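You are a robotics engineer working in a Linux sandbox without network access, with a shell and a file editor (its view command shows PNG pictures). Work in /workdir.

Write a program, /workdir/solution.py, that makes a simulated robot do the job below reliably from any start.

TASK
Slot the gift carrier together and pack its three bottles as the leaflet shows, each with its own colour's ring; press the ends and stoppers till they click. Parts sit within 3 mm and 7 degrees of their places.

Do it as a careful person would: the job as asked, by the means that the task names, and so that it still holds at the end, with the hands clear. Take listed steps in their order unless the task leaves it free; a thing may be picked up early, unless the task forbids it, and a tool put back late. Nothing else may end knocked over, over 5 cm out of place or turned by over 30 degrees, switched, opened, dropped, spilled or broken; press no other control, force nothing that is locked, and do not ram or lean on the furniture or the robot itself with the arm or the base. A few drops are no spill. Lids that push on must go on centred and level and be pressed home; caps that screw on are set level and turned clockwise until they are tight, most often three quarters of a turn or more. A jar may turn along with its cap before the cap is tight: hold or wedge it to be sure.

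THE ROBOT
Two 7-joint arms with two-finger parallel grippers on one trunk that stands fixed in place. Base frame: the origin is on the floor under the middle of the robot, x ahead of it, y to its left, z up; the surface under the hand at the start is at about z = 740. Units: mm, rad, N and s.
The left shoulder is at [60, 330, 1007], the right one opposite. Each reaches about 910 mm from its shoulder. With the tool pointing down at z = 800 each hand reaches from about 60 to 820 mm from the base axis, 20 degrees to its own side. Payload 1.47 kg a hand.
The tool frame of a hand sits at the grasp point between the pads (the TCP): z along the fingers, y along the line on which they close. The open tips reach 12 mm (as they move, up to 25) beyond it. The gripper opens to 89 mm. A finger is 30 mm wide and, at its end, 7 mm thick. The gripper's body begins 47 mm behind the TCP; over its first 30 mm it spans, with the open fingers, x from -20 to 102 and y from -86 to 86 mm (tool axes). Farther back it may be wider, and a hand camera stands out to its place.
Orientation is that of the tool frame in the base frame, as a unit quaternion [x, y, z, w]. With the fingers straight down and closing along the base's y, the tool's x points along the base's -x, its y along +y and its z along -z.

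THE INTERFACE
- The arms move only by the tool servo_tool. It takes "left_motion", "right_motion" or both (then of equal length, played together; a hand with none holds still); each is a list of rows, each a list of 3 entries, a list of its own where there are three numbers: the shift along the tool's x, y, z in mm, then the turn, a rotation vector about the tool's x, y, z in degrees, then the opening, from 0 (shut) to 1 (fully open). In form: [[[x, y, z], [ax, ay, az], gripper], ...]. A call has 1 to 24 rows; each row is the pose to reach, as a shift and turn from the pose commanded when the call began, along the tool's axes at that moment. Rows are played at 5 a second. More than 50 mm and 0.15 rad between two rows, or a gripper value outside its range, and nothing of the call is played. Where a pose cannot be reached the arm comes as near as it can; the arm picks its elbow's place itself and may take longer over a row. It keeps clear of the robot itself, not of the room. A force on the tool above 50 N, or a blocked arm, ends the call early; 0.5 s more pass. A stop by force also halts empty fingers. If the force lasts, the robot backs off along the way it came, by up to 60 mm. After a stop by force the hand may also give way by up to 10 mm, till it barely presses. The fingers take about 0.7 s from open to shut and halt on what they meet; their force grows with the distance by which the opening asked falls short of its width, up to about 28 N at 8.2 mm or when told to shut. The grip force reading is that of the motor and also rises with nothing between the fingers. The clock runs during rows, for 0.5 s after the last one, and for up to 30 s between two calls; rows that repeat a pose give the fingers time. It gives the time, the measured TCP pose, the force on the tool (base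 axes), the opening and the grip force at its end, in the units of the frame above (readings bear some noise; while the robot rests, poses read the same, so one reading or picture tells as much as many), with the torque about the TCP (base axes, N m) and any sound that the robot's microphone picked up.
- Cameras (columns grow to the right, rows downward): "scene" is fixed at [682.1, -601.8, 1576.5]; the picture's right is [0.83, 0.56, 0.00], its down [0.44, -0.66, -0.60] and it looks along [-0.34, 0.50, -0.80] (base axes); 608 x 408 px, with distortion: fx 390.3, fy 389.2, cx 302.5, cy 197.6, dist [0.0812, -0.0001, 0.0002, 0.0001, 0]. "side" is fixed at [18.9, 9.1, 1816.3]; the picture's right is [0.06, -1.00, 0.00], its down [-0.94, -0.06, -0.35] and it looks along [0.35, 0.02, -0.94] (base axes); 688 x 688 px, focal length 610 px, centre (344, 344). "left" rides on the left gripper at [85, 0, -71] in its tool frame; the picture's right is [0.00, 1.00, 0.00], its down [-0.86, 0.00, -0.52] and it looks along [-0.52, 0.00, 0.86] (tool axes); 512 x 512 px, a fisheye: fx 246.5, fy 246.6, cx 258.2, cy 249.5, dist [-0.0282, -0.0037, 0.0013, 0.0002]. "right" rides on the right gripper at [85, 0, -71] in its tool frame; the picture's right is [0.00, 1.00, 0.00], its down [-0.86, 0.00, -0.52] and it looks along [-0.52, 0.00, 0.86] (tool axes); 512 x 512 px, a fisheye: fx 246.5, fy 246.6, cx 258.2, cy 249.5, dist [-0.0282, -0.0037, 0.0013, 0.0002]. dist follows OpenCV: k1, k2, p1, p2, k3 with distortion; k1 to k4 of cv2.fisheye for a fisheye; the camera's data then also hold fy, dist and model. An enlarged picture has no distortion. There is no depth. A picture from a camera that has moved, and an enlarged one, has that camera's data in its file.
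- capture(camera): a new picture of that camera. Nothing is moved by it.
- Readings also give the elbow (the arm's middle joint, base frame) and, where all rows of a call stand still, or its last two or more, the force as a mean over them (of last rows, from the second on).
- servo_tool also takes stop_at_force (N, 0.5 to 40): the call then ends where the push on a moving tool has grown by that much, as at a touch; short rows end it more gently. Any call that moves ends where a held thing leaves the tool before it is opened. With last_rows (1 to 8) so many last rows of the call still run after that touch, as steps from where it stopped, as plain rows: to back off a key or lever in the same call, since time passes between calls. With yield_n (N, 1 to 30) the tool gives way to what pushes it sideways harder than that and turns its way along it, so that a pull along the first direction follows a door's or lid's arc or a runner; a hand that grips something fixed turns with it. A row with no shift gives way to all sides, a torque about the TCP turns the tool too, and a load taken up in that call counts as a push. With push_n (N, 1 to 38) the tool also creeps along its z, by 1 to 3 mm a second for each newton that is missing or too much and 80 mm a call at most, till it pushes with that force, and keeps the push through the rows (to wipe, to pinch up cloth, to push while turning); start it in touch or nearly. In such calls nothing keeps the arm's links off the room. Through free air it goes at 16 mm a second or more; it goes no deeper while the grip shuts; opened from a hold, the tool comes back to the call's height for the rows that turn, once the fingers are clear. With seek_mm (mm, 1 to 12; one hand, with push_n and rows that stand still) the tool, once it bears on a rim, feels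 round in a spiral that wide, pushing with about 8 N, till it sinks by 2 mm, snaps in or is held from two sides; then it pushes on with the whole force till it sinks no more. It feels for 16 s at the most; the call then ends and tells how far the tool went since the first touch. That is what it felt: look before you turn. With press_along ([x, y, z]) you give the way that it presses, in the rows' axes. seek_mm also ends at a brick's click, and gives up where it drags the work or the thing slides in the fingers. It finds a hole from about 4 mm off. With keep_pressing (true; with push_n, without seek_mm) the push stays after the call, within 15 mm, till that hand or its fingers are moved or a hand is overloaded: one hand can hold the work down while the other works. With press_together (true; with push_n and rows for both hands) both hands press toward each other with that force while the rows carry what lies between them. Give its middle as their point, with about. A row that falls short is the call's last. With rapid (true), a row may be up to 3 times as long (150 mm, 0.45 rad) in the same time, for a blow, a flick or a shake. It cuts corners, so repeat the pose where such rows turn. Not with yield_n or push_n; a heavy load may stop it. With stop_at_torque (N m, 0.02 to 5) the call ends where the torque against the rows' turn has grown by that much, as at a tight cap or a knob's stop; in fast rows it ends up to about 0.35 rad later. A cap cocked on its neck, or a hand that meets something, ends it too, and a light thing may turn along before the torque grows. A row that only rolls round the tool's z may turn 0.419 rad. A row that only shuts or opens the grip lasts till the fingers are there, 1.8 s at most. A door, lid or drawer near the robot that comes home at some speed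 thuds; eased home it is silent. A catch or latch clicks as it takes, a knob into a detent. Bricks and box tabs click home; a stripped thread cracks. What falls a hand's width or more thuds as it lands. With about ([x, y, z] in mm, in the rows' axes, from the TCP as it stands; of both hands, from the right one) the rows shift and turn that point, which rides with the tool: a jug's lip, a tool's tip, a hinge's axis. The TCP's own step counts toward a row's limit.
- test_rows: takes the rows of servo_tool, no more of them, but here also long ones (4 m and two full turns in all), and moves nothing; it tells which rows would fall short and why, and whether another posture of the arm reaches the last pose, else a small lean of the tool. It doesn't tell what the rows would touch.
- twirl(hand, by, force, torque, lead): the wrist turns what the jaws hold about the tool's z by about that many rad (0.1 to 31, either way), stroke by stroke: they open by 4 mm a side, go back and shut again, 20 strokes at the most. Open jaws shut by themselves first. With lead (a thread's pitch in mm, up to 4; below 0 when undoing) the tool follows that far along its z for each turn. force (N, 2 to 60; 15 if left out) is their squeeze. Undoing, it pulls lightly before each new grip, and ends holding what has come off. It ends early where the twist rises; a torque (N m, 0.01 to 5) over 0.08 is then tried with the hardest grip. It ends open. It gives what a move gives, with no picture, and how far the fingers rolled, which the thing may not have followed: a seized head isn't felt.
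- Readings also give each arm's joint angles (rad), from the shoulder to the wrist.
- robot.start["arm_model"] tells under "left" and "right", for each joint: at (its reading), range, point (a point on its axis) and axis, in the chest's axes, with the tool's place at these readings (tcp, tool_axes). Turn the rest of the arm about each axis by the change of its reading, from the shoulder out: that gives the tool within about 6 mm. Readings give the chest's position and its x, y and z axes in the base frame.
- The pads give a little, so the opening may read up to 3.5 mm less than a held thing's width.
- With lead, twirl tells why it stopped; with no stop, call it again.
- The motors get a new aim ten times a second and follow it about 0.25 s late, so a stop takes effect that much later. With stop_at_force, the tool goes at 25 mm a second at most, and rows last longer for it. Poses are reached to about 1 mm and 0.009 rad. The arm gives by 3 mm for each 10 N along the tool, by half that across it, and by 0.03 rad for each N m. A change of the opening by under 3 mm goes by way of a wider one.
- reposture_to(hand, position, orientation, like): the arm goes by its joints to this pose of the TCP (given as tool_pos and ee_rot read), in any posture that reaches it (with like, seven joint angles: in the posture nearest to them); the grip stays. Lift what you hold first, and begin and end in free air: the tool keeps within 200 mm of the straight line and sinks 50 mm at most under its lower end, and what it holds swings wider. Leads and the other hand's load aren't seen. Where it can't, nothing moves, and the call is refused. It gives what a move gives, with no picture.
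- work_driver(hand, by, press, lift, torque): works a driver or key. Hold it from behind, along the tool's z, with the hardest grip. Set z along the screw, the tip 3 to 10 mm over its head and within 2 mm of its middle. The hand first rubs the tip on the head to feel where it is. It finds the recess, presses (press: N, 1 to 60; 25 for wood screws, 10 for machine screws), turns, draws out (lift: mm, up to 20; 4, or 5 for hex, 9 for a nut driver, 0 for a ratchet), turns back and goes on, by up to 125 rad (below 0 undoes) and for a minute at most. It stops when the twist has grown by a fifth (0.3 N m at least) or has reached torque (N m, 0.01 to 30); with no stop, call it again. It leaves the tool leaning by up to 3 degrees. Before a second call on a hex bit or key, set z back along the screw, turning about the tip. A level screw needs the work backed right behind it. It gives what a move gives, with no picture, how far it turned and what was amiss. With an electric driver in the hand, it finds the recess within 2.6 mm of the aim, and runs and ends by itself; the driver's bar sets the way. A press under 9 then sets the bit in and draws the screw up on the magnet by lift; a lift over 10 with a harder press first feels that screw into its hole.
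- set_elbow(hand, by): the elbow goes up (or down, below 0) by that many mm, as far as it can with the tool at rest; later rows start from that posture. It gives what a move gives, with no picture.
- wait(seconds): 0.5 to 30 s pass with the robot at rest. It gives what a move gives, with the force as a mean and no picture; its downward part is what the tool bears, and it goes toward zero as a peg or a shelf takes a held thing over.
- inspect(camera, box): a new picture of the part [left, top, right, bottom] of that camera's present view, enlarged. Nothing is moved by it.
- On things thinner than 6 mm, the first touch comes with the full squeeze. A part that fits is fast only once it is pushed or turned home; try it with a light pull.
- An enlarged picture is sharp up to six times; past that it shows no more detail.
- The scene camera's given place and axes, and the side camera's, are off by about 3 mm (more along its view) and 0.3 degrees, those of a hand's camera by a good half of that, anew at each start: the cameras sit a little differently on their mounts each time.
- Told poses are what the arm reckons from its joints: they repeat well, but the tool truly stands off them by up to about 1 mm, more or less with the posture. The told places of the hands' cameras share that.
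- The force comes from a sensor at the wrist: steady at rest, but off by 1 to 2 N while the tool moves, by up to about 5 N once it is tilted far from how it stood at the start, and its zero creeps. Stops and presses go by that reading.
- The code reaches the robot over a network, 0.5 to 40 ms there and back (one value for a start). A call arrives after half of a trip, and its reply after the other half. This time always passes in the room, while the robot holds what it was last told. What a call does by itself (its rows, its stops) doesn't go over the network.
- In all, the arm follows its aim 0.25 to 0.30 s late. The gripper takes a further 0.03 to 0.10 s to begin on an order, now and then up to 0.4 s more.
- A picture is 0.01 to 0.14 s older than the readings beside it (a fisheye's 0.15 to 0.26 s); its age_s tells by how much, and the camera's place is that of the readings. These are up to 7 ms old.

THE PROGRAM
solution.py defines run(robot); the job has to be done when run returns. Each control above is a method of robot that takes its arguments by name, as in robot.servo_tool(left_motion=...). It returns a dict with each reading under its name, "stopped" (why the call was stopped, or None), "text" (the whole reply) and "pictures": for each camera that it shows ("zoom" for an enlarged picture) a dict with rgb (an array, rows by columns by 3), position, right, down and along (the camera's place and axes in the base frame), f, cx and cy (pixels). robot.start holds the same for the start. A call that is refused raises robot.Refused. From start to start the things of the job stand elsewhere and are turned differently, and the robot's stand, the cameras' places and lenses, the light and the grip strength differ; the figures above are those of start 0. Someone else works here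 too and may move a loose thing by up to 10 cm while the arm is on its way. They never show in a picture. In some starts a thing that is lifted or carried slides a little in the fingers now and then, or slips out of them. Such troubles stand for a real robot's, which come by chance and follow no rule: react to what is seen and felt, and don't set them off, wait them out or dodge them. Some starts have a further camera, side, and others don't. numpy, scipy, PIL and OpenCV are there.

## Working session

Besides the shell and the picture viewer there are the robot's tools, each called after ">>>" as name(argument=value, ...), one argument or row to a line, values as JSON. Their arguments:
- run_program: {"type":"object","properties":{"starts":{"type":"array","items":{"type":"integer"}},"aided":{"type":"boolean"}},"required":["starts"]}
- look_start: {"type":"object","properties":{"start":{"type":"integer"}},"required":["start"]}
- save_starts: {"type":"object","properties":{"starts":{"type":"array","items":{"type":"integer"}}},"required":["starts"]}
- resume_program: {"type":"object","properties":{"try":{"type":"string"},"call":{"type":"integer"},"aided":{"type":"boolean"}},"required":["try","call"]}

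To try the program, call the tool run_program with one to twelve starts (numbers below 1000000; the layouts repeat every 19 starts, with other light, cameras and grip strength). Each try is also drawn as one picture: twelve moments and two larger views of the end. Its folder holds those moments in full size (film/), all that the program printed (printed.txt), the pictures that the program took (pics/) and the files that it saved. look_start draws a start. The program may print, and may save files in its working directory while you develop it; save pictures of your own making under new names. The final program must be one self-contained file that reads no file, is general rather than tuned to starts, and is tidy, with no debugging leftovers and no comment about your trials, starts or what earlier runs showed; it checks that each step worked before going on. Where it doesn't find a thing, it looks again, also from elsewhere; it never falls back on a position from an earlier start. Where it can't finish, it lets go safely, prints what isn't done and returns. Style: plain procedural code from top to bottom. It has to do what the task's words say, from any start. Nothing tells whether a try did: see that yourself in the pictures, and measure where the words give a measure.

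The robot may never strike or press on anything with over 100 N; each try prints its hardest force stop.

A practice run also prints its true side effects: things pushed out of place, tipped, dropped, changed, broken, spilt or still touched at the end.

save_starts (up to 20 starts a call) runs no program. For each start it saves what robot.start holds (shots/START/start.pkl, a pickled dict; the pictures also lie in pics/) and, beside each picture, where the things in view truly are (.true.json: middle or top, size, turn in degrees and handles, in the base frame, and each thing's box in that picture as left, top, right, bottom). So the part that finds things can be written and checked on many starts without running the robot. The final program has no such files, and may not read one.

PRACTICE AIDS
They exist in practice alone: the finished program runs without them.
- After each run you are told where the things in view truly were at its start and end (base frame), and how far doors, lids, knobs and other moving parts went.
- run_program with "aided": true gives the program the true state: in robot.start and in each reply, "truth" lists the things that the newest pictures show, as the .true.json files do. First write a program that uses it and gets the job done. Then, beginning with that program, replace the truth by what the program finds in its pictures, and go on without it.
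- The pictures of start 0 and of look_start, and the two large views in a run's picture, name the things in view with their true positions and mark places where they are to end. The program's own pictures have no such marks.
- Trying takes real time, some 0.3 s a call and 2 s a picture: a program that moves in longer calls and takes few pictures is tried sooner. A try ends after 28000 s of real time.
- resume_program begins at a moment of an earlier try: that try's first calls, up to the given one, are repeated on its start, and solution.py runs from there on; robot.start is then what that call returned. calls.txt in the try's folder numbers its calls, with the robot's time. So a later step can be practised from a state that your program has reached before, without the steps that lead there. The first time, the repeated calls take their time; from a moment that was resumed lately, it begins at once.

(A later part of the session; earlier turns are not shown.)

```bash
cd /workdir && ls && wc -l src/* && cat mk.sh
```

```text
__pycache__
dev
lg.sh
mk.sh
mont.py
pics
runs
shots
solution.py
src
start0
tt.py
v
  324 src/a_shapes.py
  275 src/b_vision.py
  147 src/c_find.py
  377 src/d_plan.py
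  254 src/e_move.py
  334 src/f_work.py
  225 src/g_job.py
 1936 total
#!/bin/bash
# mk.sh [final | extra files]
cd /workdir
if [ "$1" = final ]; then cat src/*.py | grep -v '#dev$' > solution.py
else cat src/*.py dev/hooks.py "$@" > solution.py; fi
python3 -m py_compile solution.py && wc -l solution.py
```

```bash
cd /workdir && cat src/a_shapes.py src/b_vision.py
```

```text
"""Slots the gift carrier together and packs it in the leaflet's order.

Poses are 4 x 4 matrices in the base frame; lengths are in mm, angles in degrees.
A thing is a dict with its kind, colour, pose and state. Its frame lies at the middle
of its underside, with x along its length and z up.
"""
from functools import lru_cache
from itertools import product

import cv2
import numpy as np
from numpy.linalg import inv as inverse
from scipy import fft
from scipy.ndimage import gaussian_filter
from scipy.spatial.transform import Rotation

TABLE = 740.0
TRAY_FLOOR = 746.0
UP = np.array([0.0, 0.0, 1.0])
HANDS = ("left", "right")
SHOULDER = {"left": np.array([60.0, 330.0, 1007.0]), "right": np.array([60.0, -330.0, 1007.0])}
OUTWARD = {"left": 1.0, "right": -1.0}
BOTTLE_ORDER = ("red", "yellow", "blue")


# ---------------------------------------------------------------- poses

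def shift(x=0.0, y=0.0, z=0.0):
    pose = np.eye(4)
    pose[:3, 3] = x, y, z
    return pose


def turn(x=0.0, y=0.0, z=0.0):
    pose = np.eye(4)
    pose[:3, :3] = Rotation.from_rotvec(np.radians([x, y, z])).as_matrix()
    return pose


def twist(six):
    return shift(*six[:3]) @ turn(*six[3:])


def untwist(pose):
    return np.r_[pose[:3, 3], Rotation.from_matrix(pose[:3, :3]).as_rotvec(degrees=True)]


def carry(pose, points):
    return np.asarray(points, float) @ pose[:3, :3].T + pose[:3, 3]


def standing(x, y, z, yaw=0.0):
    return shift(x, y, z) @ turn(z=yaw)


def yaw_of(pose):
    return np.degrees(np.arctan2(pose[1, 0], pose[0, 0]))


def wrap(angle, period=360.0):
    return (angle + period / 2) % period - period / 2


def unit(vectors):
    return vectors / (np.linalg.norm(vectors, axis=-1, keepdims=True) + 1e-12)


def spaced(low, high, gap):
    return np.linspace(low, high, int(np.ceil(abs(high - low) / gap)) + 1)


# ---------------------------------------------------------------- shapes
# An edge sample is a row: point, tangent, the normals of its two faces, and 1 where the
# surface has the thing's own colour. A solid is a row: middle, half sizes, 1 if round.

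def box(x0, x1, y0, y1, z0, z1):
    return [(x0 + x1) / 2, (y0 + y1) / 2, (z0 + z1) / 2, abs(x1 - x0) / 2, abs(y1 - y0) / 2, abs(z1 - z0) / 2, 0]


def post(radius, z0, z1, x=0.0, y=0.0):
    return [x, y, (z0 + z1) / 2, radius, radius, (z1 - z0) / 2, 1]


def line_edge(start, stop, first, second, gap):
    start, stop = np.array(start, float), np.array(stop, float)
    count = max(1, round(np.linalg.norm(stop - start) / gap))
    return [np.r_[start + (stop - start) * (i + 0.5) / count, unit(stop - start), first, second, 1]
            for i in range(count)]


def prism_edges(outlines, low, high, gap):
    """Edges of outlines in the xy plane drawn out along z; holes run clockwise."""
    rows = []
    for outline in outlines:
        corners = np.array(outline, float)
        runs = unit(np.roll(corners, -1, 0) - corners)
        normals = np.c_[runs[:, 1], -runs[:, 0], np.zeros(len(runs))]
        for i, corner in enumerate(corners):
            following = corners[(i + 1) % len(corners)]
            rows += line_edge([*corner, high], [*following, high], UP, normals[i], gap)
            rows += line_edge([*corner, low], [*following, low], -UP, normals[i], gap)
            if normals[i] @ normals[i - 1] < 0.8:
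                rows += line_edge([*corner, low], [*corner, high], normals[i], normals[i - 1], gap)
    return np.array(rows)


def mirrored(half):
    return half + [(-x, y) for x, y in half[::-1]]


def oblong(x, y, half_x, half_y):
    return [(x + half_x, y - half_y), (x + half_x, y + half_y), (x - half_x, y + half_y), (x - half_x, y - half_y)]


def round_hole(x, radius):
    return [(x + radius * np.cos(a), -radius * np.sin(a)) for a in np.arange(12) * np.pi / 6]


def plate(outlines, thickness, blocks):
    """An upright plate: outlines and blocks (x0, x1, z0, z1) are given in its xz plane."""
    edges = prism_edges(outlines, -thickness / 2, thickness / 2, 3.0)
    edges[:, :12] = (edges[:, :12].reshape(-1, 3) @ turn(x=90)[:3, :3].T).reshape(-1, 12)
    solids = [box(x0, x1, -thickness / 2, thickness / 2, z0, z1) for x0, x1, z0, z1 in blocks]
    return {"edges": edges, "solids": np.array(solids), "barrels": [], "patches": edges[:, :3] * [1, 0.4, 1]}


def slab(outlines, height, solids, gap=3.0):
    edges = prism_edges(outlines, 0.0, height, gap)
    return {"edges": edges, "solids": np.array(solids), "barrels": [],
            "patches": edges[edges[:, 2] == height, :3] * [0.97, 0.6, 1]}


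def lathe(profile, solids, gap):
    """A round thing; the profile lists radius, height, and 1 where the next stretch has the own colour."""
    rows, barrels, patches = [], [], []
    runs = unit(np.diff(np.array(profile, float)[:, :2], axis=0))
    for i in range(1, len(profile) - 1):
        radius, height, own = profile[i]
        count = max(16, round(2 * np.pi * radius / gap))
        for angle in np.arange(count) * 2 * np.pi / count:
            out = np.array([np.cos(angle), np.sin(angle), 0.0])
            normals = [run[1] * out - run[0] * UP for run in runs[i - 1:i + 1]]
            rows.append(np.r_[radius * out + height * UP, np.cross(UP, out), normals[0], normals[1],
                              own * profile[i - 1][2]])
            if own:
                patches.append((radius + profile[i + 1][0]) / 2 * out + (height + profile[i + 1][1]) / 2 * UP)
        if profile[i + 1][0] == radius and profile[i + 1][1] > height:
            barrels += [(radius, z, own) for z in spaced(height, profile[i + 1][1], gap)[1:-1]]
    return {"edges": np.array(rows), "solids": np.array(solids), "barrels": barrels, "patches": np.array(patches)}


def tray(fittings):
    walls = [box(-148, 148, -129, 129, 0, 6), box(143, 148, -129, 129, 0, 47), box(-148, -143, -129, 129, 0, 12),
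             box(-148, 148, 124, 129, 0, 12), box(-148, 148, -129, -124, 0, 12)]
    return slab([oblong(0, 0, 148, 129)], 10.0, walls + fittings, 6.0)


def finger_reach(width):
    return np.sqrt(55.0 ** 2 - (width / 2 - 9) ** 2) - 30


def hand_solids(width):
    """The gripper and its camera as boxes in the tool frame."""
    tip, pad, knuckle = finger_reach(width), width / 2, 52.5 + 0.4 * width
    solids = [box(-23, 23, -52, 52, -47, -80), box(-29, 29, -52, 52, -80, -110), box(-35, 35, -52, 52, -110, -145),
              box(-56, -30, -17, 17, -82, -120), box(72, 105, -24, 24, -66, -110), box(30, 100, -16, 16, -105, -135)]
    for side in (1, -1):
        solids += [box(-15.5, 15.5, side * pad, side * (pad + 7), tip - 10, tip),
                   box(-15.5, 15.5, side * pad, side * (pad + 14), tip - 39, tip - 10)]
        for part in (0.2, 0.5, 0.8):
            outer = pad + 14 + (knuckle - pad - 14) * (part + 0.2)
            low = tip - 31 + (-9 - tip) * (part - 0.15) / 0.65
            solids.append(box(-18, 18, side * pad, side * outer, -70, low))
    return np.array(solids)


SHAPES = {
    "floor": slab([oblong(0, 0, 112, 46), oblong(94.5, 0, 5, 22.5)[::-1], oblong(-94.5, 0, 5, 22.5)[::-1]], 16.0,
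                  [box(-112, 112, -46, 46, 0, 16)]),
    "end": plate([mirrored([(22, 0), (22, 11), (46, 11), (46, 64.5), (42, 68.5), (36.5, 68.5), (34.5, 64.5),
                            (34.5, 43.5), (27.5, 43.5), (27.5, 64.5), (25.5, 68.5), (22, 68.5), (22, 205),
                            (13, 214)]), oblong(0, 193, 8.5, 6.7)[::-1]], 9.0,
                 [(-22, 22, 0, 186.3), (-46, 46, 11, 43.5), (34.5, 46, 11, 67), (-46, -34.5, 11, 67),
                  (-27.5, 27.5, 11, 67), (8.5, 22, 186, 207), (-22, -8.5, 186, 207), (-15, 15, 199.7, 214)]),
    "side": plate([mirrored([(87.5, 0), (89.5, 4), (89.5, 25), (99.5, 25), (99.5, 4), (101.5, 0), (112, 0),
                             (112, 46), (108, 50), (36.85, 50), (34.85, 46), (34.85, 30), (27.65, 30),
                             (27.65, 46), (25.65, 50)])], 6.0,
                  [(-89.5, 89.5, 0, 30), (99.5, 112, 0, 47), (-112, -99.5, 0, 47), (34.85, 109, 25, 50),
                   (-109, -34.85, 25, 50), (-27.65, 27.65, 25, 50)]),
    "divider": plate([mirrored([(25.5, 0), (27.5, 4), (27.5, 20), (34.5, 20), (34.5, 4), (36.5, 0), (44, 0),
                                (44, 48), (40, 52)])], 6.0,
                     [(-27.5, 27.5, 0, 20), (34.5, 44, 0, 20), (-44, -34.5, 0, 20), (-44, 44, 20, 49),
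                      (-41, 41, 20, 52)]),
    "bar": slab([mirrored([(116, -8), (120, -6), (120, 6), (116, 8)]), round_hole(106.6, 3.5),
                 round_hole(-106.6, 3.5)], 12.0, [box(-119, 119, -8, 8, 0, 12)]),
    "bottle": lathe([(0, 0, 0), (27, 2, 0), (27, 13, 1), (27, 65, 0), (27, 71, 1), (27, 94, 0), (12.5, 112, 0),
                     (13, 122, 1), (13, 136, 0), (13, 149.5, 0), (0, 150, 0)],
                    [post(27, 0, 96), post(19, 96, 105), post(13, 96, 150)], 3.0),
    "ring": lathe([(15, 0, 0), (23, 0, 0), (23, 12, 0), (21.2, 12, 1), (16.8, 12, 0), (15, 12, 0), (15, 0, 0)],
                  [post(23, 0, 12)], 2.0),
    "stopper": lathe([(0, 0, 0), (8.8, 2, 0), (8.8, 12, 1), (14, 12, 1), (14, 23.5, 1), (11.8, 26, 1), (0, 26, 1)],
                     [post(8.8, 0, 12), post(14, 12, 24.5)], 1.5),
    "peg": lathe([(0, 0, 0), (3, 1, 0), (3, 18, 1), (6.5, 18, 1), (6.5, 32.5, 1), (5, 34, 1), (0, 34, 1)],
                 [post(3, 0, 18), post(6.5, 18, 33)], 1.2),
    "parts tray": tray([post(7.5, 6, 18, x, -102) for x in (55, 105)]
                       + [box(-36, -8, y - 5, y + 5, 6, 26) for y in (-71, 71)]
                       + [box(x - 8, x + 8, -60, 60, 6, 18) for x in (-76, -121)]
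                       + [box(49, 109, y - 9, y + 9, 6, 16) for y in (100, 52, 4, -42)]),
    "bottle tray": tray([post(13, 6, 16, -95, y) for y in (-80, 0, 80)]),
    "leaflet": slab([oblong(148.5, 0, 148.5, 210)], 2.0, [box(0, 297, -210, 210, -1, 2)], 10.0),
    "hand": {"solids": np.vstack([hand_solids(54.0), box(-15.5, 15.5, -27, 27, -47, 25), post(48, -330, -145)])},
}
LEAFLET_LEAN = turn(y=-59)
# How each kind lies when it has fallen over: always with its y axis up.
LIES = {kind: shift(z=rest) @ turn(x=90) @ shift(z=-middle)
        for kind, rest, middle in (("end", 4.5, 107), ("side", 3, 25), ("divider", 3, 26), ("bar", 8, 6),
                                   ("bottle", 27, 53), ("stopper", 14, 19), ("peg", 6.5, 26))}


def surface_points(solids, gap):
    points = []
    for solid in solids:
        grid = np.stack(np.meshgrid(*[spaced(-half, half, gap) for half in solid[3:6]]), -1).reshape(-1, 3)
        grid = grid[(np.abs(grid) > solid[3:6] - 1e-6).any(1)]
        if solid[6]:
            grid[:, :2] = unit(grid[:, :2]) * np.abs(grid[:, :2]).max(1, keepdims=True)
        points.append(grid + solid[:3])
    return np.concatenate(points)


def new_thing(kind, colour, pose):
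    return {"kind": kind, "colour": colour, "pose": pose, "state": "loose", "seat": np.eye(4)}


def fallen(thing):
    return thing["pose"][2, 2] < 0.8


def name_of(thing):
    return f"{thing['colour']} {thing['kind']}" if thing["kind"] in ("bottle", "ring") else thing["kind"]


def middle_of(thing):
    solids = SHAPES[thing["kind"]]["solids"]
    low, high = (solids[:, :3] - solids[:, 3:6]).min(0), (solids[:, :3] + solids[:, 3:6]).max(0)
    return carry(thing["pose"], (low + high) / 2), np.linalg.norm(high - low) / 2


# ---------------------------------------------------------------- cameras

def project(view, points):
    x, y, z = ((points - view["pose"][:3, 3]) @ view["pose"][:3, :3]).T
    k = view["dist"]
    if view["model"] == "fisheye":
        radius = np.hypot(x, y) + 1e-9
        angle = np.arctan2(radius, z)
        scale = angle * np.polyval([k[3], k[2], k[1], k[0], 1], angle ** 2) / radius
        scale = np.where(angle < 1.0, scale, 1e3)
    else:
        depth = np.maximum(z, 1e-3)
        square = np.minimum((x * x + y * y) / depth ** 2, 2.0)
        scale = (1 + k[0] * square + k[1] * square ** 2) / depth
    return np.c_[x * scale, y * scale] * view["focal"] + view["centre"]


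def in_picture(view, pixels, border=3):
    rows, columns = view["rgb"].shape[:2]
    return ((pixels >= border) & (pixels <= [columns - 1 - border, rows - 1 - border])).all(-1)


def hidden_by(solids, pose, eye, points, grow):
    """Which of the points the solids hide from the eye."""
    back = inverse(pose)
    starts = carry(back, points)
    rays = carry(back, eye) - starts
    rays[np.abs(rays) < 1e-6] = 1e-6
    offsets = starts[:, None] - solids[:, :3]
    halves = np.maximum(solids[:, 3:6] + grow, 0.1)
    near, far = (-halves - offsets) / rays[:, None], (halves - offsets) / rays[:, None]
    enter, leave = np.minimum(near, far).max(2), np.maximum(near, far).min(2)
    if solids[:, 6].any():
        flat = (rays[:, :2] ** 2).sum(1)[:, None]
        closest = -(offsets[..., :2] * rays[:, None, :2]).sum(2) / flat
        square = closest ** 2 - ((offsets[..., :2] ** 2).sum(2) - halves[:, 0] ** 2) / flat
        span = np.where(solids[:, 6] > 0, np.sign(square) * np.sqrt(np.abs(square)), np.inf)
        enter, leave = np.maximum(enter, closest - span), np.minimum(leave, closest + span)
    return ((enter < leave) & (leave > 0) & (enter < 1)).any(1)


def clear_at(view, pixels):
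    spots = np.clip(np.round(pixels).astype(int), 0, np.array(view["clear"].shape[::-1]) - 1)
    return in_picture(view, pixels) & view["clear"][spots[..., 1], spots[..., 0]]


def rows_in_sight(rows, thing, view, others):
    """Those rows whose first three columns are a point of the thing that the view shows."""
    rows, eye = rows[clear_at(view, project(view, rows[:, :3]))], view["pose"][:3, 3]
    middle, size = middle_of(thing)
    for other in [other for other in others if other is not thing] + [thing] * (thing["kind"] != "ring"):
        centre, radius = middle_of(other)
        along = np.clip((centre - middle) @ (eye - middle) / ((eye - middle) @ (eye - middle)), 0, 1)
        if len(rows) and np.linalg.norm(middle + along * (eye - middle) - centre) < size + radius:
            grow = -0.8 if other is thing else 0.6
            rows = rows[~hidden_by(SHAPES[other["kind"]]["solids"], other["pose"], eye, rows[:, :3], grow)]
    return rows


def edge_samples(thing, view, others):
    """The thing's edges that the view shows: points, tangents, and where its outline has it inside."""
    shape, pose, eye = SHAPES[thing["kind"]], thing["pose"], view["pose"][:3, 3]
    edges, local_eye = shape["edges"], carry(inverse(pose), view["pose"][:3, 3])
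    sight = unit(local_eye - edges[:, :3])
    facing = np.c_[(sight * edges[:, 6:9]).sum(1), (sight * edges[:, 9:12]).sum(1)]
    inward = np.where(facing.min(1, keepdims=True) < 0.03, -unit(edges[:, 6:9] + edges[:, 9:12]), 0.0)
    rows = np.c_[edges[:, :6], inward, edges[:, 12]][facing.max(1) > 0.03]
    bearing, distance = np.arctan2(local_eye[1], local_eye[0]), np.hypot(*local_eye[:2])
    for radius, height, own in shape["barrels"]:
        if distance > 1.3 * radius:
            for angle in bearing + np.array([1, -1]) * np.arccos(radius / distance):
                out = np.array([np.cos(angle), np.sin(angle), 0.0])
                rows = np.vstack([rows, np.r_[radius * out + height * UP, UP, -out, own]])
    rows = np.c_[carry(pose, rows[:, :3]), rows[:, 3:6] @ pose[:3, :3].T, rows[:, 6:9] @ pose[:3, :3].T, rows[:, 9]]
    rows = rows[np.abs((unit(eye - rows[:, :3]) * rows[:, 3:6]).sum(1)) < 0.97]
    return rows_in_sight(rows, thing, view, others)


# ---------------------------------------------------------------- colours
# A colour is a range of log(red / green), log(blue / green) and log brightness, each
# counted from the table's as the same camera sees it.

COLOURS = {
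    "table": ((-0.09, 0.07), (-0.07, 0.09), (-0.9, 0.6)),
    "grey": ((0.04, 0.22), (-0.22, -0.02), (-1.5, -0.15)),
    "paper": ((0.06, 0.26), (-0.3, -0.06), (-0.1, 0.9)),
    "dark": ((0.25, 0.8), (-0.6, -0.1), (-2.2, 0.2)),
    "light": ((0.15, 0.6), (-0.9, -0.3), (-1.2, 0.7)),
    "green": ((-3.0, -0.15), (-3.0, -0.22), (-1.1, 0.6)),
    "glass": ((-2.0, 0.18), (-3.0, -0.3), (-3.0, -0.5)),
    "red": ((0.68, 5.0), (-1.0, 0.3), (-3.0, 0.5)),
    "yellow": ((0.1, 0.65), (-5.0, -0.78), (-1.8, 0.6)),
    "blue": ((-2.0, 0.45), (0.16, 5.0), (-3.0, 0.3)),
}


def table_colour(views):
    logs = np.log(np.concatenate([view["rgb"][::4, ::4].reshape(-1, 3) for view in views]) + 4.0)
    logs = logs[(logs.mean(1) > 4.1) & (logs[:, 2] - logs[:, 0] < 0.7) & (logs[:, 2] - logs[:, 1] < 0.35)]
    blueness = logs[:, 2] - logs[:, 0]
    low, high = np.percentile(blueness, [80, 96])
    return np.median(logs[(blueness >= low) & (blueness <= high)], 0)


def likeness(view, rgb, colour):
    logs = np.log(rgb + np.float32(4)) - view["table"].astype(np.float32)
    marks = (logs[..., 0] - logs[..., 1], logs[..., 2] - logs[..., 1], logs.mean(-1))
    margins = [np.minimum(mark - low, high - mark) / soft
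               for mark, (low, high), soft in zip(marks, COLOURS[colour], (0.08, 0.08, 0.3))]
    return np.clip(np.minimum.reduce(margins) + 0.5, 0, 1)


def colours_at(view, pixels):
    pixels = pixels.astype(np.float32)
    return cv2.remap(view["rgb"], pixels[..., 0], pixels[..., 1], cv2.INTER_LINEAR, borderMode=cv2.BORDER_REPLICATE)


def colour_share(thing, views, others):
    """How much of the thing has its own colour in the views."""
    shares = []
    for view in views:
        points = rows_in_sight(carry(thing["pose"], SHAPES[thing["kind"]]["patches"]), thing, view, others)
        if len(points):
            shares += list(likeness(view, colours_at(view, project(view, points)[None]), thing["colour"])[0])
    return float(np.mean(shares)) if shares else 0.0


def mask_out(view, solids, pose, grow):
    """Marks what the solids hide as not to be looked at."""
    mask = view["clear"].astype(np.uint8)
    for solid in solids + grow * np.array([0, 0, 0, 1, 1, 1, 0]):
        points = carry(pose, surface_points([solid], max(4.0, solid[3:6].max() / 6)))
        points = points[unit(points - view["pose"][:3, 3]) @ view["pose"][:3, 2] > 0.55]
        if len(points) > 2:
            hull = cv2.convexHull(np.round(project(view, points)).astype(np.int32))
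            cv2.fillConvexPoly(mask, hull, 0)
            cv2.polylines(mask, [hull], True, 0, 3)
    return dict(view, clear=mask > 0)


# ---------------------------------------------------------------- searching
# Pictures are laid on level planes. Where they agree on a colour and an outline, a thing's
# cross-section is there. A section: height, half length, half width (0: round), hole, colour.

GRID = 2.0
SECTIONS = {
    "floor": [(16, 112, 46, 0, None)],
    "bar": [(12, 120, 8, 0, None)],
    "end": [(212, 15, 4.5, 0, None), (150, 22, 4.5, 0, None), (40, 46, 4.5, 0, None)],
    "side": [(50, 110, 3, 0, None)],
    "divider": [(52, 42, 3, 0, None)],
    "bottle": [(40, 27, 0, 0, None), (86, 27, 0, 0, None), (150, 13, 0, 0, "glass")],
    "ring": [(12, 21.5, 0, 16.5, None)],
    "stopper": [(23, 14, 0, 0, None)],
    "peg": [(31, 6.5, 0, 0, None)],
    "fallen end": [(9, 22, 107, 0, None)],
    "fallen side": [(6, 112, 25, 0, None)],
    "fallen divider": [(6, 44, 26, 0, None)],
    "fallen bar": [(16, 120, 6, 0, None)],
    "fallen bottle": [(27, 27, 41, 0, None)],
    "fallen stopper": [(14, 14, 8, 0, None)],
    "fallen peg": [(6.5, 6.5, 8, 0, None)],
    "parts tray": [(10, 148, 129, 0, None)],
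    "bottle tray": [(10, 148, 129, 0, None)],
    "leaflet": [(0, 20, 210, 0, None)],
}


def plane_points(area, height, gap):
    xs, ys = np.arange(area[0], area[1], gap), np.arange(area[2], area[3], gap)
    return np.stack(np.meshgrid(xs, ys, [height], indexing="ij"), -1)[:, :, 0]


def plane_maps(views, area, height, colour, gap=GRID):
    """How much of the colour lies on the plane, and its edges by twice their direction."""
    points = plane_points(area, height, gap)
    sums, weights = np.zeros((3,) + points.shape[:2], np.float32), np.zeros(points.shape[:2], np.float32)
    for view in views:
        pixels = project(view, points.reshape(-1, 3)).reshape(*points.shape[:2], 2)
        clear = cv2.erode(clear_at(view, pixels).astype(np.uint8), np.ones((3, 3)))
        if not clear.any():
            continue
        rgb = colours_at(view, np.clip(pixels, -9, 999))
        logs = np.log(rgb + np.float32(20))
        along, across = cv2.Sobel(logs, -1, 0, 1) / 8, cv2.Sobel(logs, -1, 1, 0) / 8
        strength = (along ** 2 + across ** 2).sum(2) + 0.004
        weight = clear * ((view["focal"][0] / np.linalg.norm(points - view["pose"][:3, 3], axis=2)) ** 2)
        sums += weight * np.array([likeness(view, rgb, colour), (along ** 2 - across ** 2).sum(2) / strength,
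                                   2 * (along * across).sum(2) / strength])
        weights += weight
    return sums / (weights + 0.15), weights


def section_stencil(section, yaw):
    _, half_x, half_y, hole, _ = section
    margin = 5 + min(half_x, half_y or half_x) / 5
    count = int((np.hypot(half_x, half_y) + margin) / GRID) + 2
    east, north = np.meshgrid(*[np.arange(-count, count + 1) * GRID] * 2, indexing="ij")
    cos, sin = np.cos(np.radians(yaw)), np.sin(np.radians(yaw))
    x, y = east * cos + north * sin, north * cos - east * sin
    outside = np.maximum(abs(x) - half_x, abs(y) - half_y) if half_y else np.hypot(x, y) - half_x
    if hole:
        outside = np.maximum(outside, hole - np.hypot(x, y))
    counts = ~((x > 0.8 * half_x) & (half_y > 5 * half_x))
    inner = np.clip(0.3 - outside / GRID, 0, 1) * (outside > -3 * margin)
    outer = (outside > 1) * (outside < margin + 1) * counts
    rim = np.exp(-(outside / 1.6) ** 2) * counts
    direction = 2 * np.arctan2(*np.gradient(outside)[::-1])
    return np.array([inner / inner.sum() - outer / outer.sum(), 0.7 * rim * np.cos(direction) / rim.sum(),
                     0.7 * rim * np.sin(direction) / rim.sum()], np.float32)


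def search(views, kind, colour, area, bases, yaws, count):
    """The likeliest poses of such a thing with its middle in the area, best first."""
    sections = SECTIONS[kind]
    pad = section_stencil(max(sections, key=lambda section: section[1]), 0).shape[1] // 2
    wide = np.array(area) + pad * GRID * np.array([-1, 1, -1, 1])
    layers = [[plane_maps(views, wide, base + section[0], section[4] or colour)[0] for section in sections]
              for base in bases]
    rows, columns = layers[0][0].shape[1:]
    size = fft.next_fast_len(rows, True), fft.next_fast_len(columns, True)
    layers = fft.rfft2(np.array(layers), size)
    best, chosen = np.full((rows - 2 * pad, columns - 2 * pad), -9.0), np.zeros((rows - 2 * pad, columns - 2 * pad, 2))
    for yaw in yaws:
        stencils = [section_stencil(section, yaw) for section in sections]
        stencils = [np.pad(stencil, [(0, 0)] + [(pad - stencil.shape[1] // 2, 0)] * 2) for stencil in stencils]
        spectra = np.conj([fft.rfft2(stencil, size) for stencil in stencils])
        for base, layer in zip(bases, layers):
            scores = fft.irfft2((layer * spectra).sum((0, 1)), size)[:best.shape[0], :best.shape[1]] / len(sections)
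            chosen[scores > best] = base, yaw
            best = np.maximum(best, scores)
    peaks = np.argwhere(best >= cv2.dilate(best, np.ones((9, 9))))
    peaks = peaks[np.argsort(-best[tuple(peaks.T)])[:count]]
    return [(best[i, j], standing(area[0] + i * GRID, area[2] + j * GRID, *chosen[i, j])) for i, j in peaks]


# ---------------------------------------------------------------- measuring

def edge_clues(thing, view, others, frame, reach):
    """For each edge sample, up to three picture edges near it.

    Gives their offsets in mm, their strengths, and how the sample's own offset changes with a
    twist of the thing about the frame and with a twist of the camera.
    """
    rows = edge_samples(thing, view, others)
    if len(rows) == 0:
        return np.zeros((0, 3)), np.zeros((0, 3)), np.zeros((0, 12))
    points = rows[:, :3]
    pixels = project(view, points)
    slopes = np.stack([project(view, points + 0.1 * axis) - pixels for axis in np.eye(3)], 2) * 10
    along = unit(np.einsum("nij,nj->ni", slopes, rows[:, 3:6]))
    across = along[:, ::-1] * [1, -1]
    facing = np.einsum("ni,nij->nj", across, slopes)
    scale = np.linalg.norm(facing, axis=1)
    facing /= scale[:, None]
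    stride = np.clip(scale / 3, 1, 2.5)[:, None]
    half = int(np.clip(reach * np.median(scale / stride[:, 0]) + 3, 5, 45))
    steps = np.arange(-half, half + 1) * stride
    line = pixels[:, None] + steps[..., None] * across[:, None]
    rgb = np.mean([colours_at(view, line + along[:, None] * stride[..., None] * aside) for aside in (-2, -1, 0, 1, 2)], 0)
    change = np.linalg.norm(rgb[:, 2:] - rgb[:, :-2], axis=2)
    contrast = change / (np.minimum(rgb[:, 2:], rgb[:, :-2]).mean(2) + 50)
    strength = contrast ** 2 / (contrast ** 2 + 0.12 ** 2)
    inward = np.sign((facing * rows[:, 6:9]).sum(1))[:, None]
    own = likeness(view, rgb, thing["colour"])
    inside = np.where(inward > 0, np.roll(own, -2, 1), np.roll(own, 2, 1))[:, 1:-1]
    strength *= np.where(inward == 0, 0.7, 1 - 0.6 * rows[:, 9:] * (1 - inside))
    before, middle, after = change[:, :-2], change[:, 1:-1], change[:, 2:]
    strength = strength[:, 1:-1] * (middle >= before) * (middle > after) * clear_at(view, line[:, 2:-2])
    offsets = steps[:, 2:-2] + stride * np.clip(0.5 * (after - before) / (2 * middle - before - after + 1e-6), -1, 1)
    offsets /= scale[:, None]
    order = np.argsort(-strength * np.exp(-0.5 * (offsets / reach) ** 2), 1)[:, :3]
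    columns = []
    for pose, sign in ((frame, 1), (view["pose"], -1)):
        normals = facing @ pose[:3, :3]
        columns += [sign * normals, sign * np.radians(np.cross(carry(inverse(pose), points), normals))]
    return np.take_along_axis(offsets, order, 1), np.take_along_axis(strength, order, 1), np.hstack(columns)


def all_clues(group, views, others, frame, reach):
    clues = [edge_clues(thing, view, others, frame, reach) for thing in group for view in views]
    return [np.concatenate(part) for part in zip(*clues)]


def weigh_clues(offsets, strengths, expected, blur):
    """The weight of each sample, and the offset that its picture edges speak for."""
    nearness = strengths * np.exp(-0.5 * ((offsets - expected[:, None]) / blur) ** 2)
    total = nearness.sum(1)
    return total / (total + 0.25), (nearness * offsets).sum(1) / (total + 1e-9)


def measure(group, views, others, spread, frame=None):
    """Moves the group as one onto its edges in the views; gives the share of edges that are met.

    The spread says how far off the group may be, along and about the axes of the frame.
    """
    spread = np.array(spread, float)
    start = frame = group[0]["pose"] if frame is None else frame
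    size = max(np.linalg.norm(middle_of(thing)[0] - frame[:3, 3]) + middle_of(thing)[1] for thing in group)
    reach = 2 * np.hypot(spread[:3].max(), 0.7 * size * np.radians(spread[3:].max())) + 1.5
    draws = np.random.default_rng(0).normal(size=(1200, 6)) * np.linspace(0, 1.3, 1200)[:, None]
    weights = np.zeros(0)
    for stage, (reach, blurs) in enumerate([(reach, (1.5, 1.0, 0.8)), (3.0, (0.8, 0.6, 0.5, 0.45, 0.45))]):
        offsets, strengths, slopes = all_clues(group, views, others, frame, reach)
        if len(offsets) < 8:
            return 0.0
        slopes, done, steps = slopes[:, :6], untwist(inverse(start) @ frame), np.zeros((1, 6))
        if stage == 0:
            few = slice(None, None, len(offsets) // 400 + 1)
            misses = offsets[few] - (draws * spread @ slopes[few].T)[..., None]
            scores = (strengths[few] / (1 + (misses / (0.8 + reach / 10)) ** 2)).max(2).mean(1)
            steps = (draws * spread)[np.argsort(0.002 * (draws ** 2).sum(1) - scores)[:8]]
        results = []
        for step in steps:
            for blur in blurs:
                weights, aims = weigh_clues(offsets, strengths, slopes @ step, blur)
                weighted = slopes.T * weights * min(1.0, 300 / len(weights))
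                step = np.linalg.solve(weighted @ slopes + np.diag(spread ** -2.0), weighted @ aims - done / spread ** 2)
            results.append((weights.mean() - 0.002 * ((step / spread) ** 2).sum(), step))
        moved = frame @ twist(max(results, key=lambda result: result[0])[1])
        for thing in group:
            thing["pose"] = moved @ inverse(frame) @ thing["pose"]
        frame = moved
    return float(weights.mean() / 0.75)


LIES_FLAT = (3.0, 3.0, 0.4, 0.08, 0.08, 2.0)
MOUNT_SPREAD = np.array([2.0, 2.0, 3.0, 0.2, 0.2, 0.2])


def true_mount(mount, views, things, others):
    """The camera's place on the hand that makes views from all round agree about the things."""
    start = mount
    for blur in (3.0, 2.0, 1.3, 0.8, 0.6, 0.5, 0.45):
        matrix, vector = np.diag(MOUNT_SPREAD ** -2.0), -untwist(inverse(start) @ mount) / MOUNT_SPREAD ** 2
        seen, parts = [dict(view, pose=view["tool"] @ mount) for view in views], []
        for thing in things:
            offsets, strengths, slopes = all_clues([thing], seen, others, thing["pose"], 2 * blur + 1.5)
            weights, aims = weigh_clues(offsets, strengths, np.zeros(len(offsets)), blur)
            weighted = slopes.T * weights * min(1.0, 1200 / (len(weights) + 1))
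            normal, pull = weighted @ slopes, weighted @ aims
            pull[2] -= (thing["pose"][2, 3] - thing["base"]) / LIES_FLAT[2] ** 2
            own = np.linalg.inv(normal[:6, :6] + np.diag(np.array(LIES_FLAT) ** -2.0))
            matrix += normal[6:, 6:] - normal[6:, :6] @ own @ normal[:6, 6:]
            vector += pull[6:] - normal[6:, :6] @ own @ pull[:6]
            parts.append((own @ pull[:6], own @ normal[:6, 6:]))
        step = np.linalg.solve(matrix, vector)
        mount = mount @ twist(step)
        for thing, (alone, coupling) in zip(things, parts):
            thing["pose"] = thing["pose"] @ twist((alone - coupling @ step) * [1, 1, 1, 0, 0, 1])
    return mount
```

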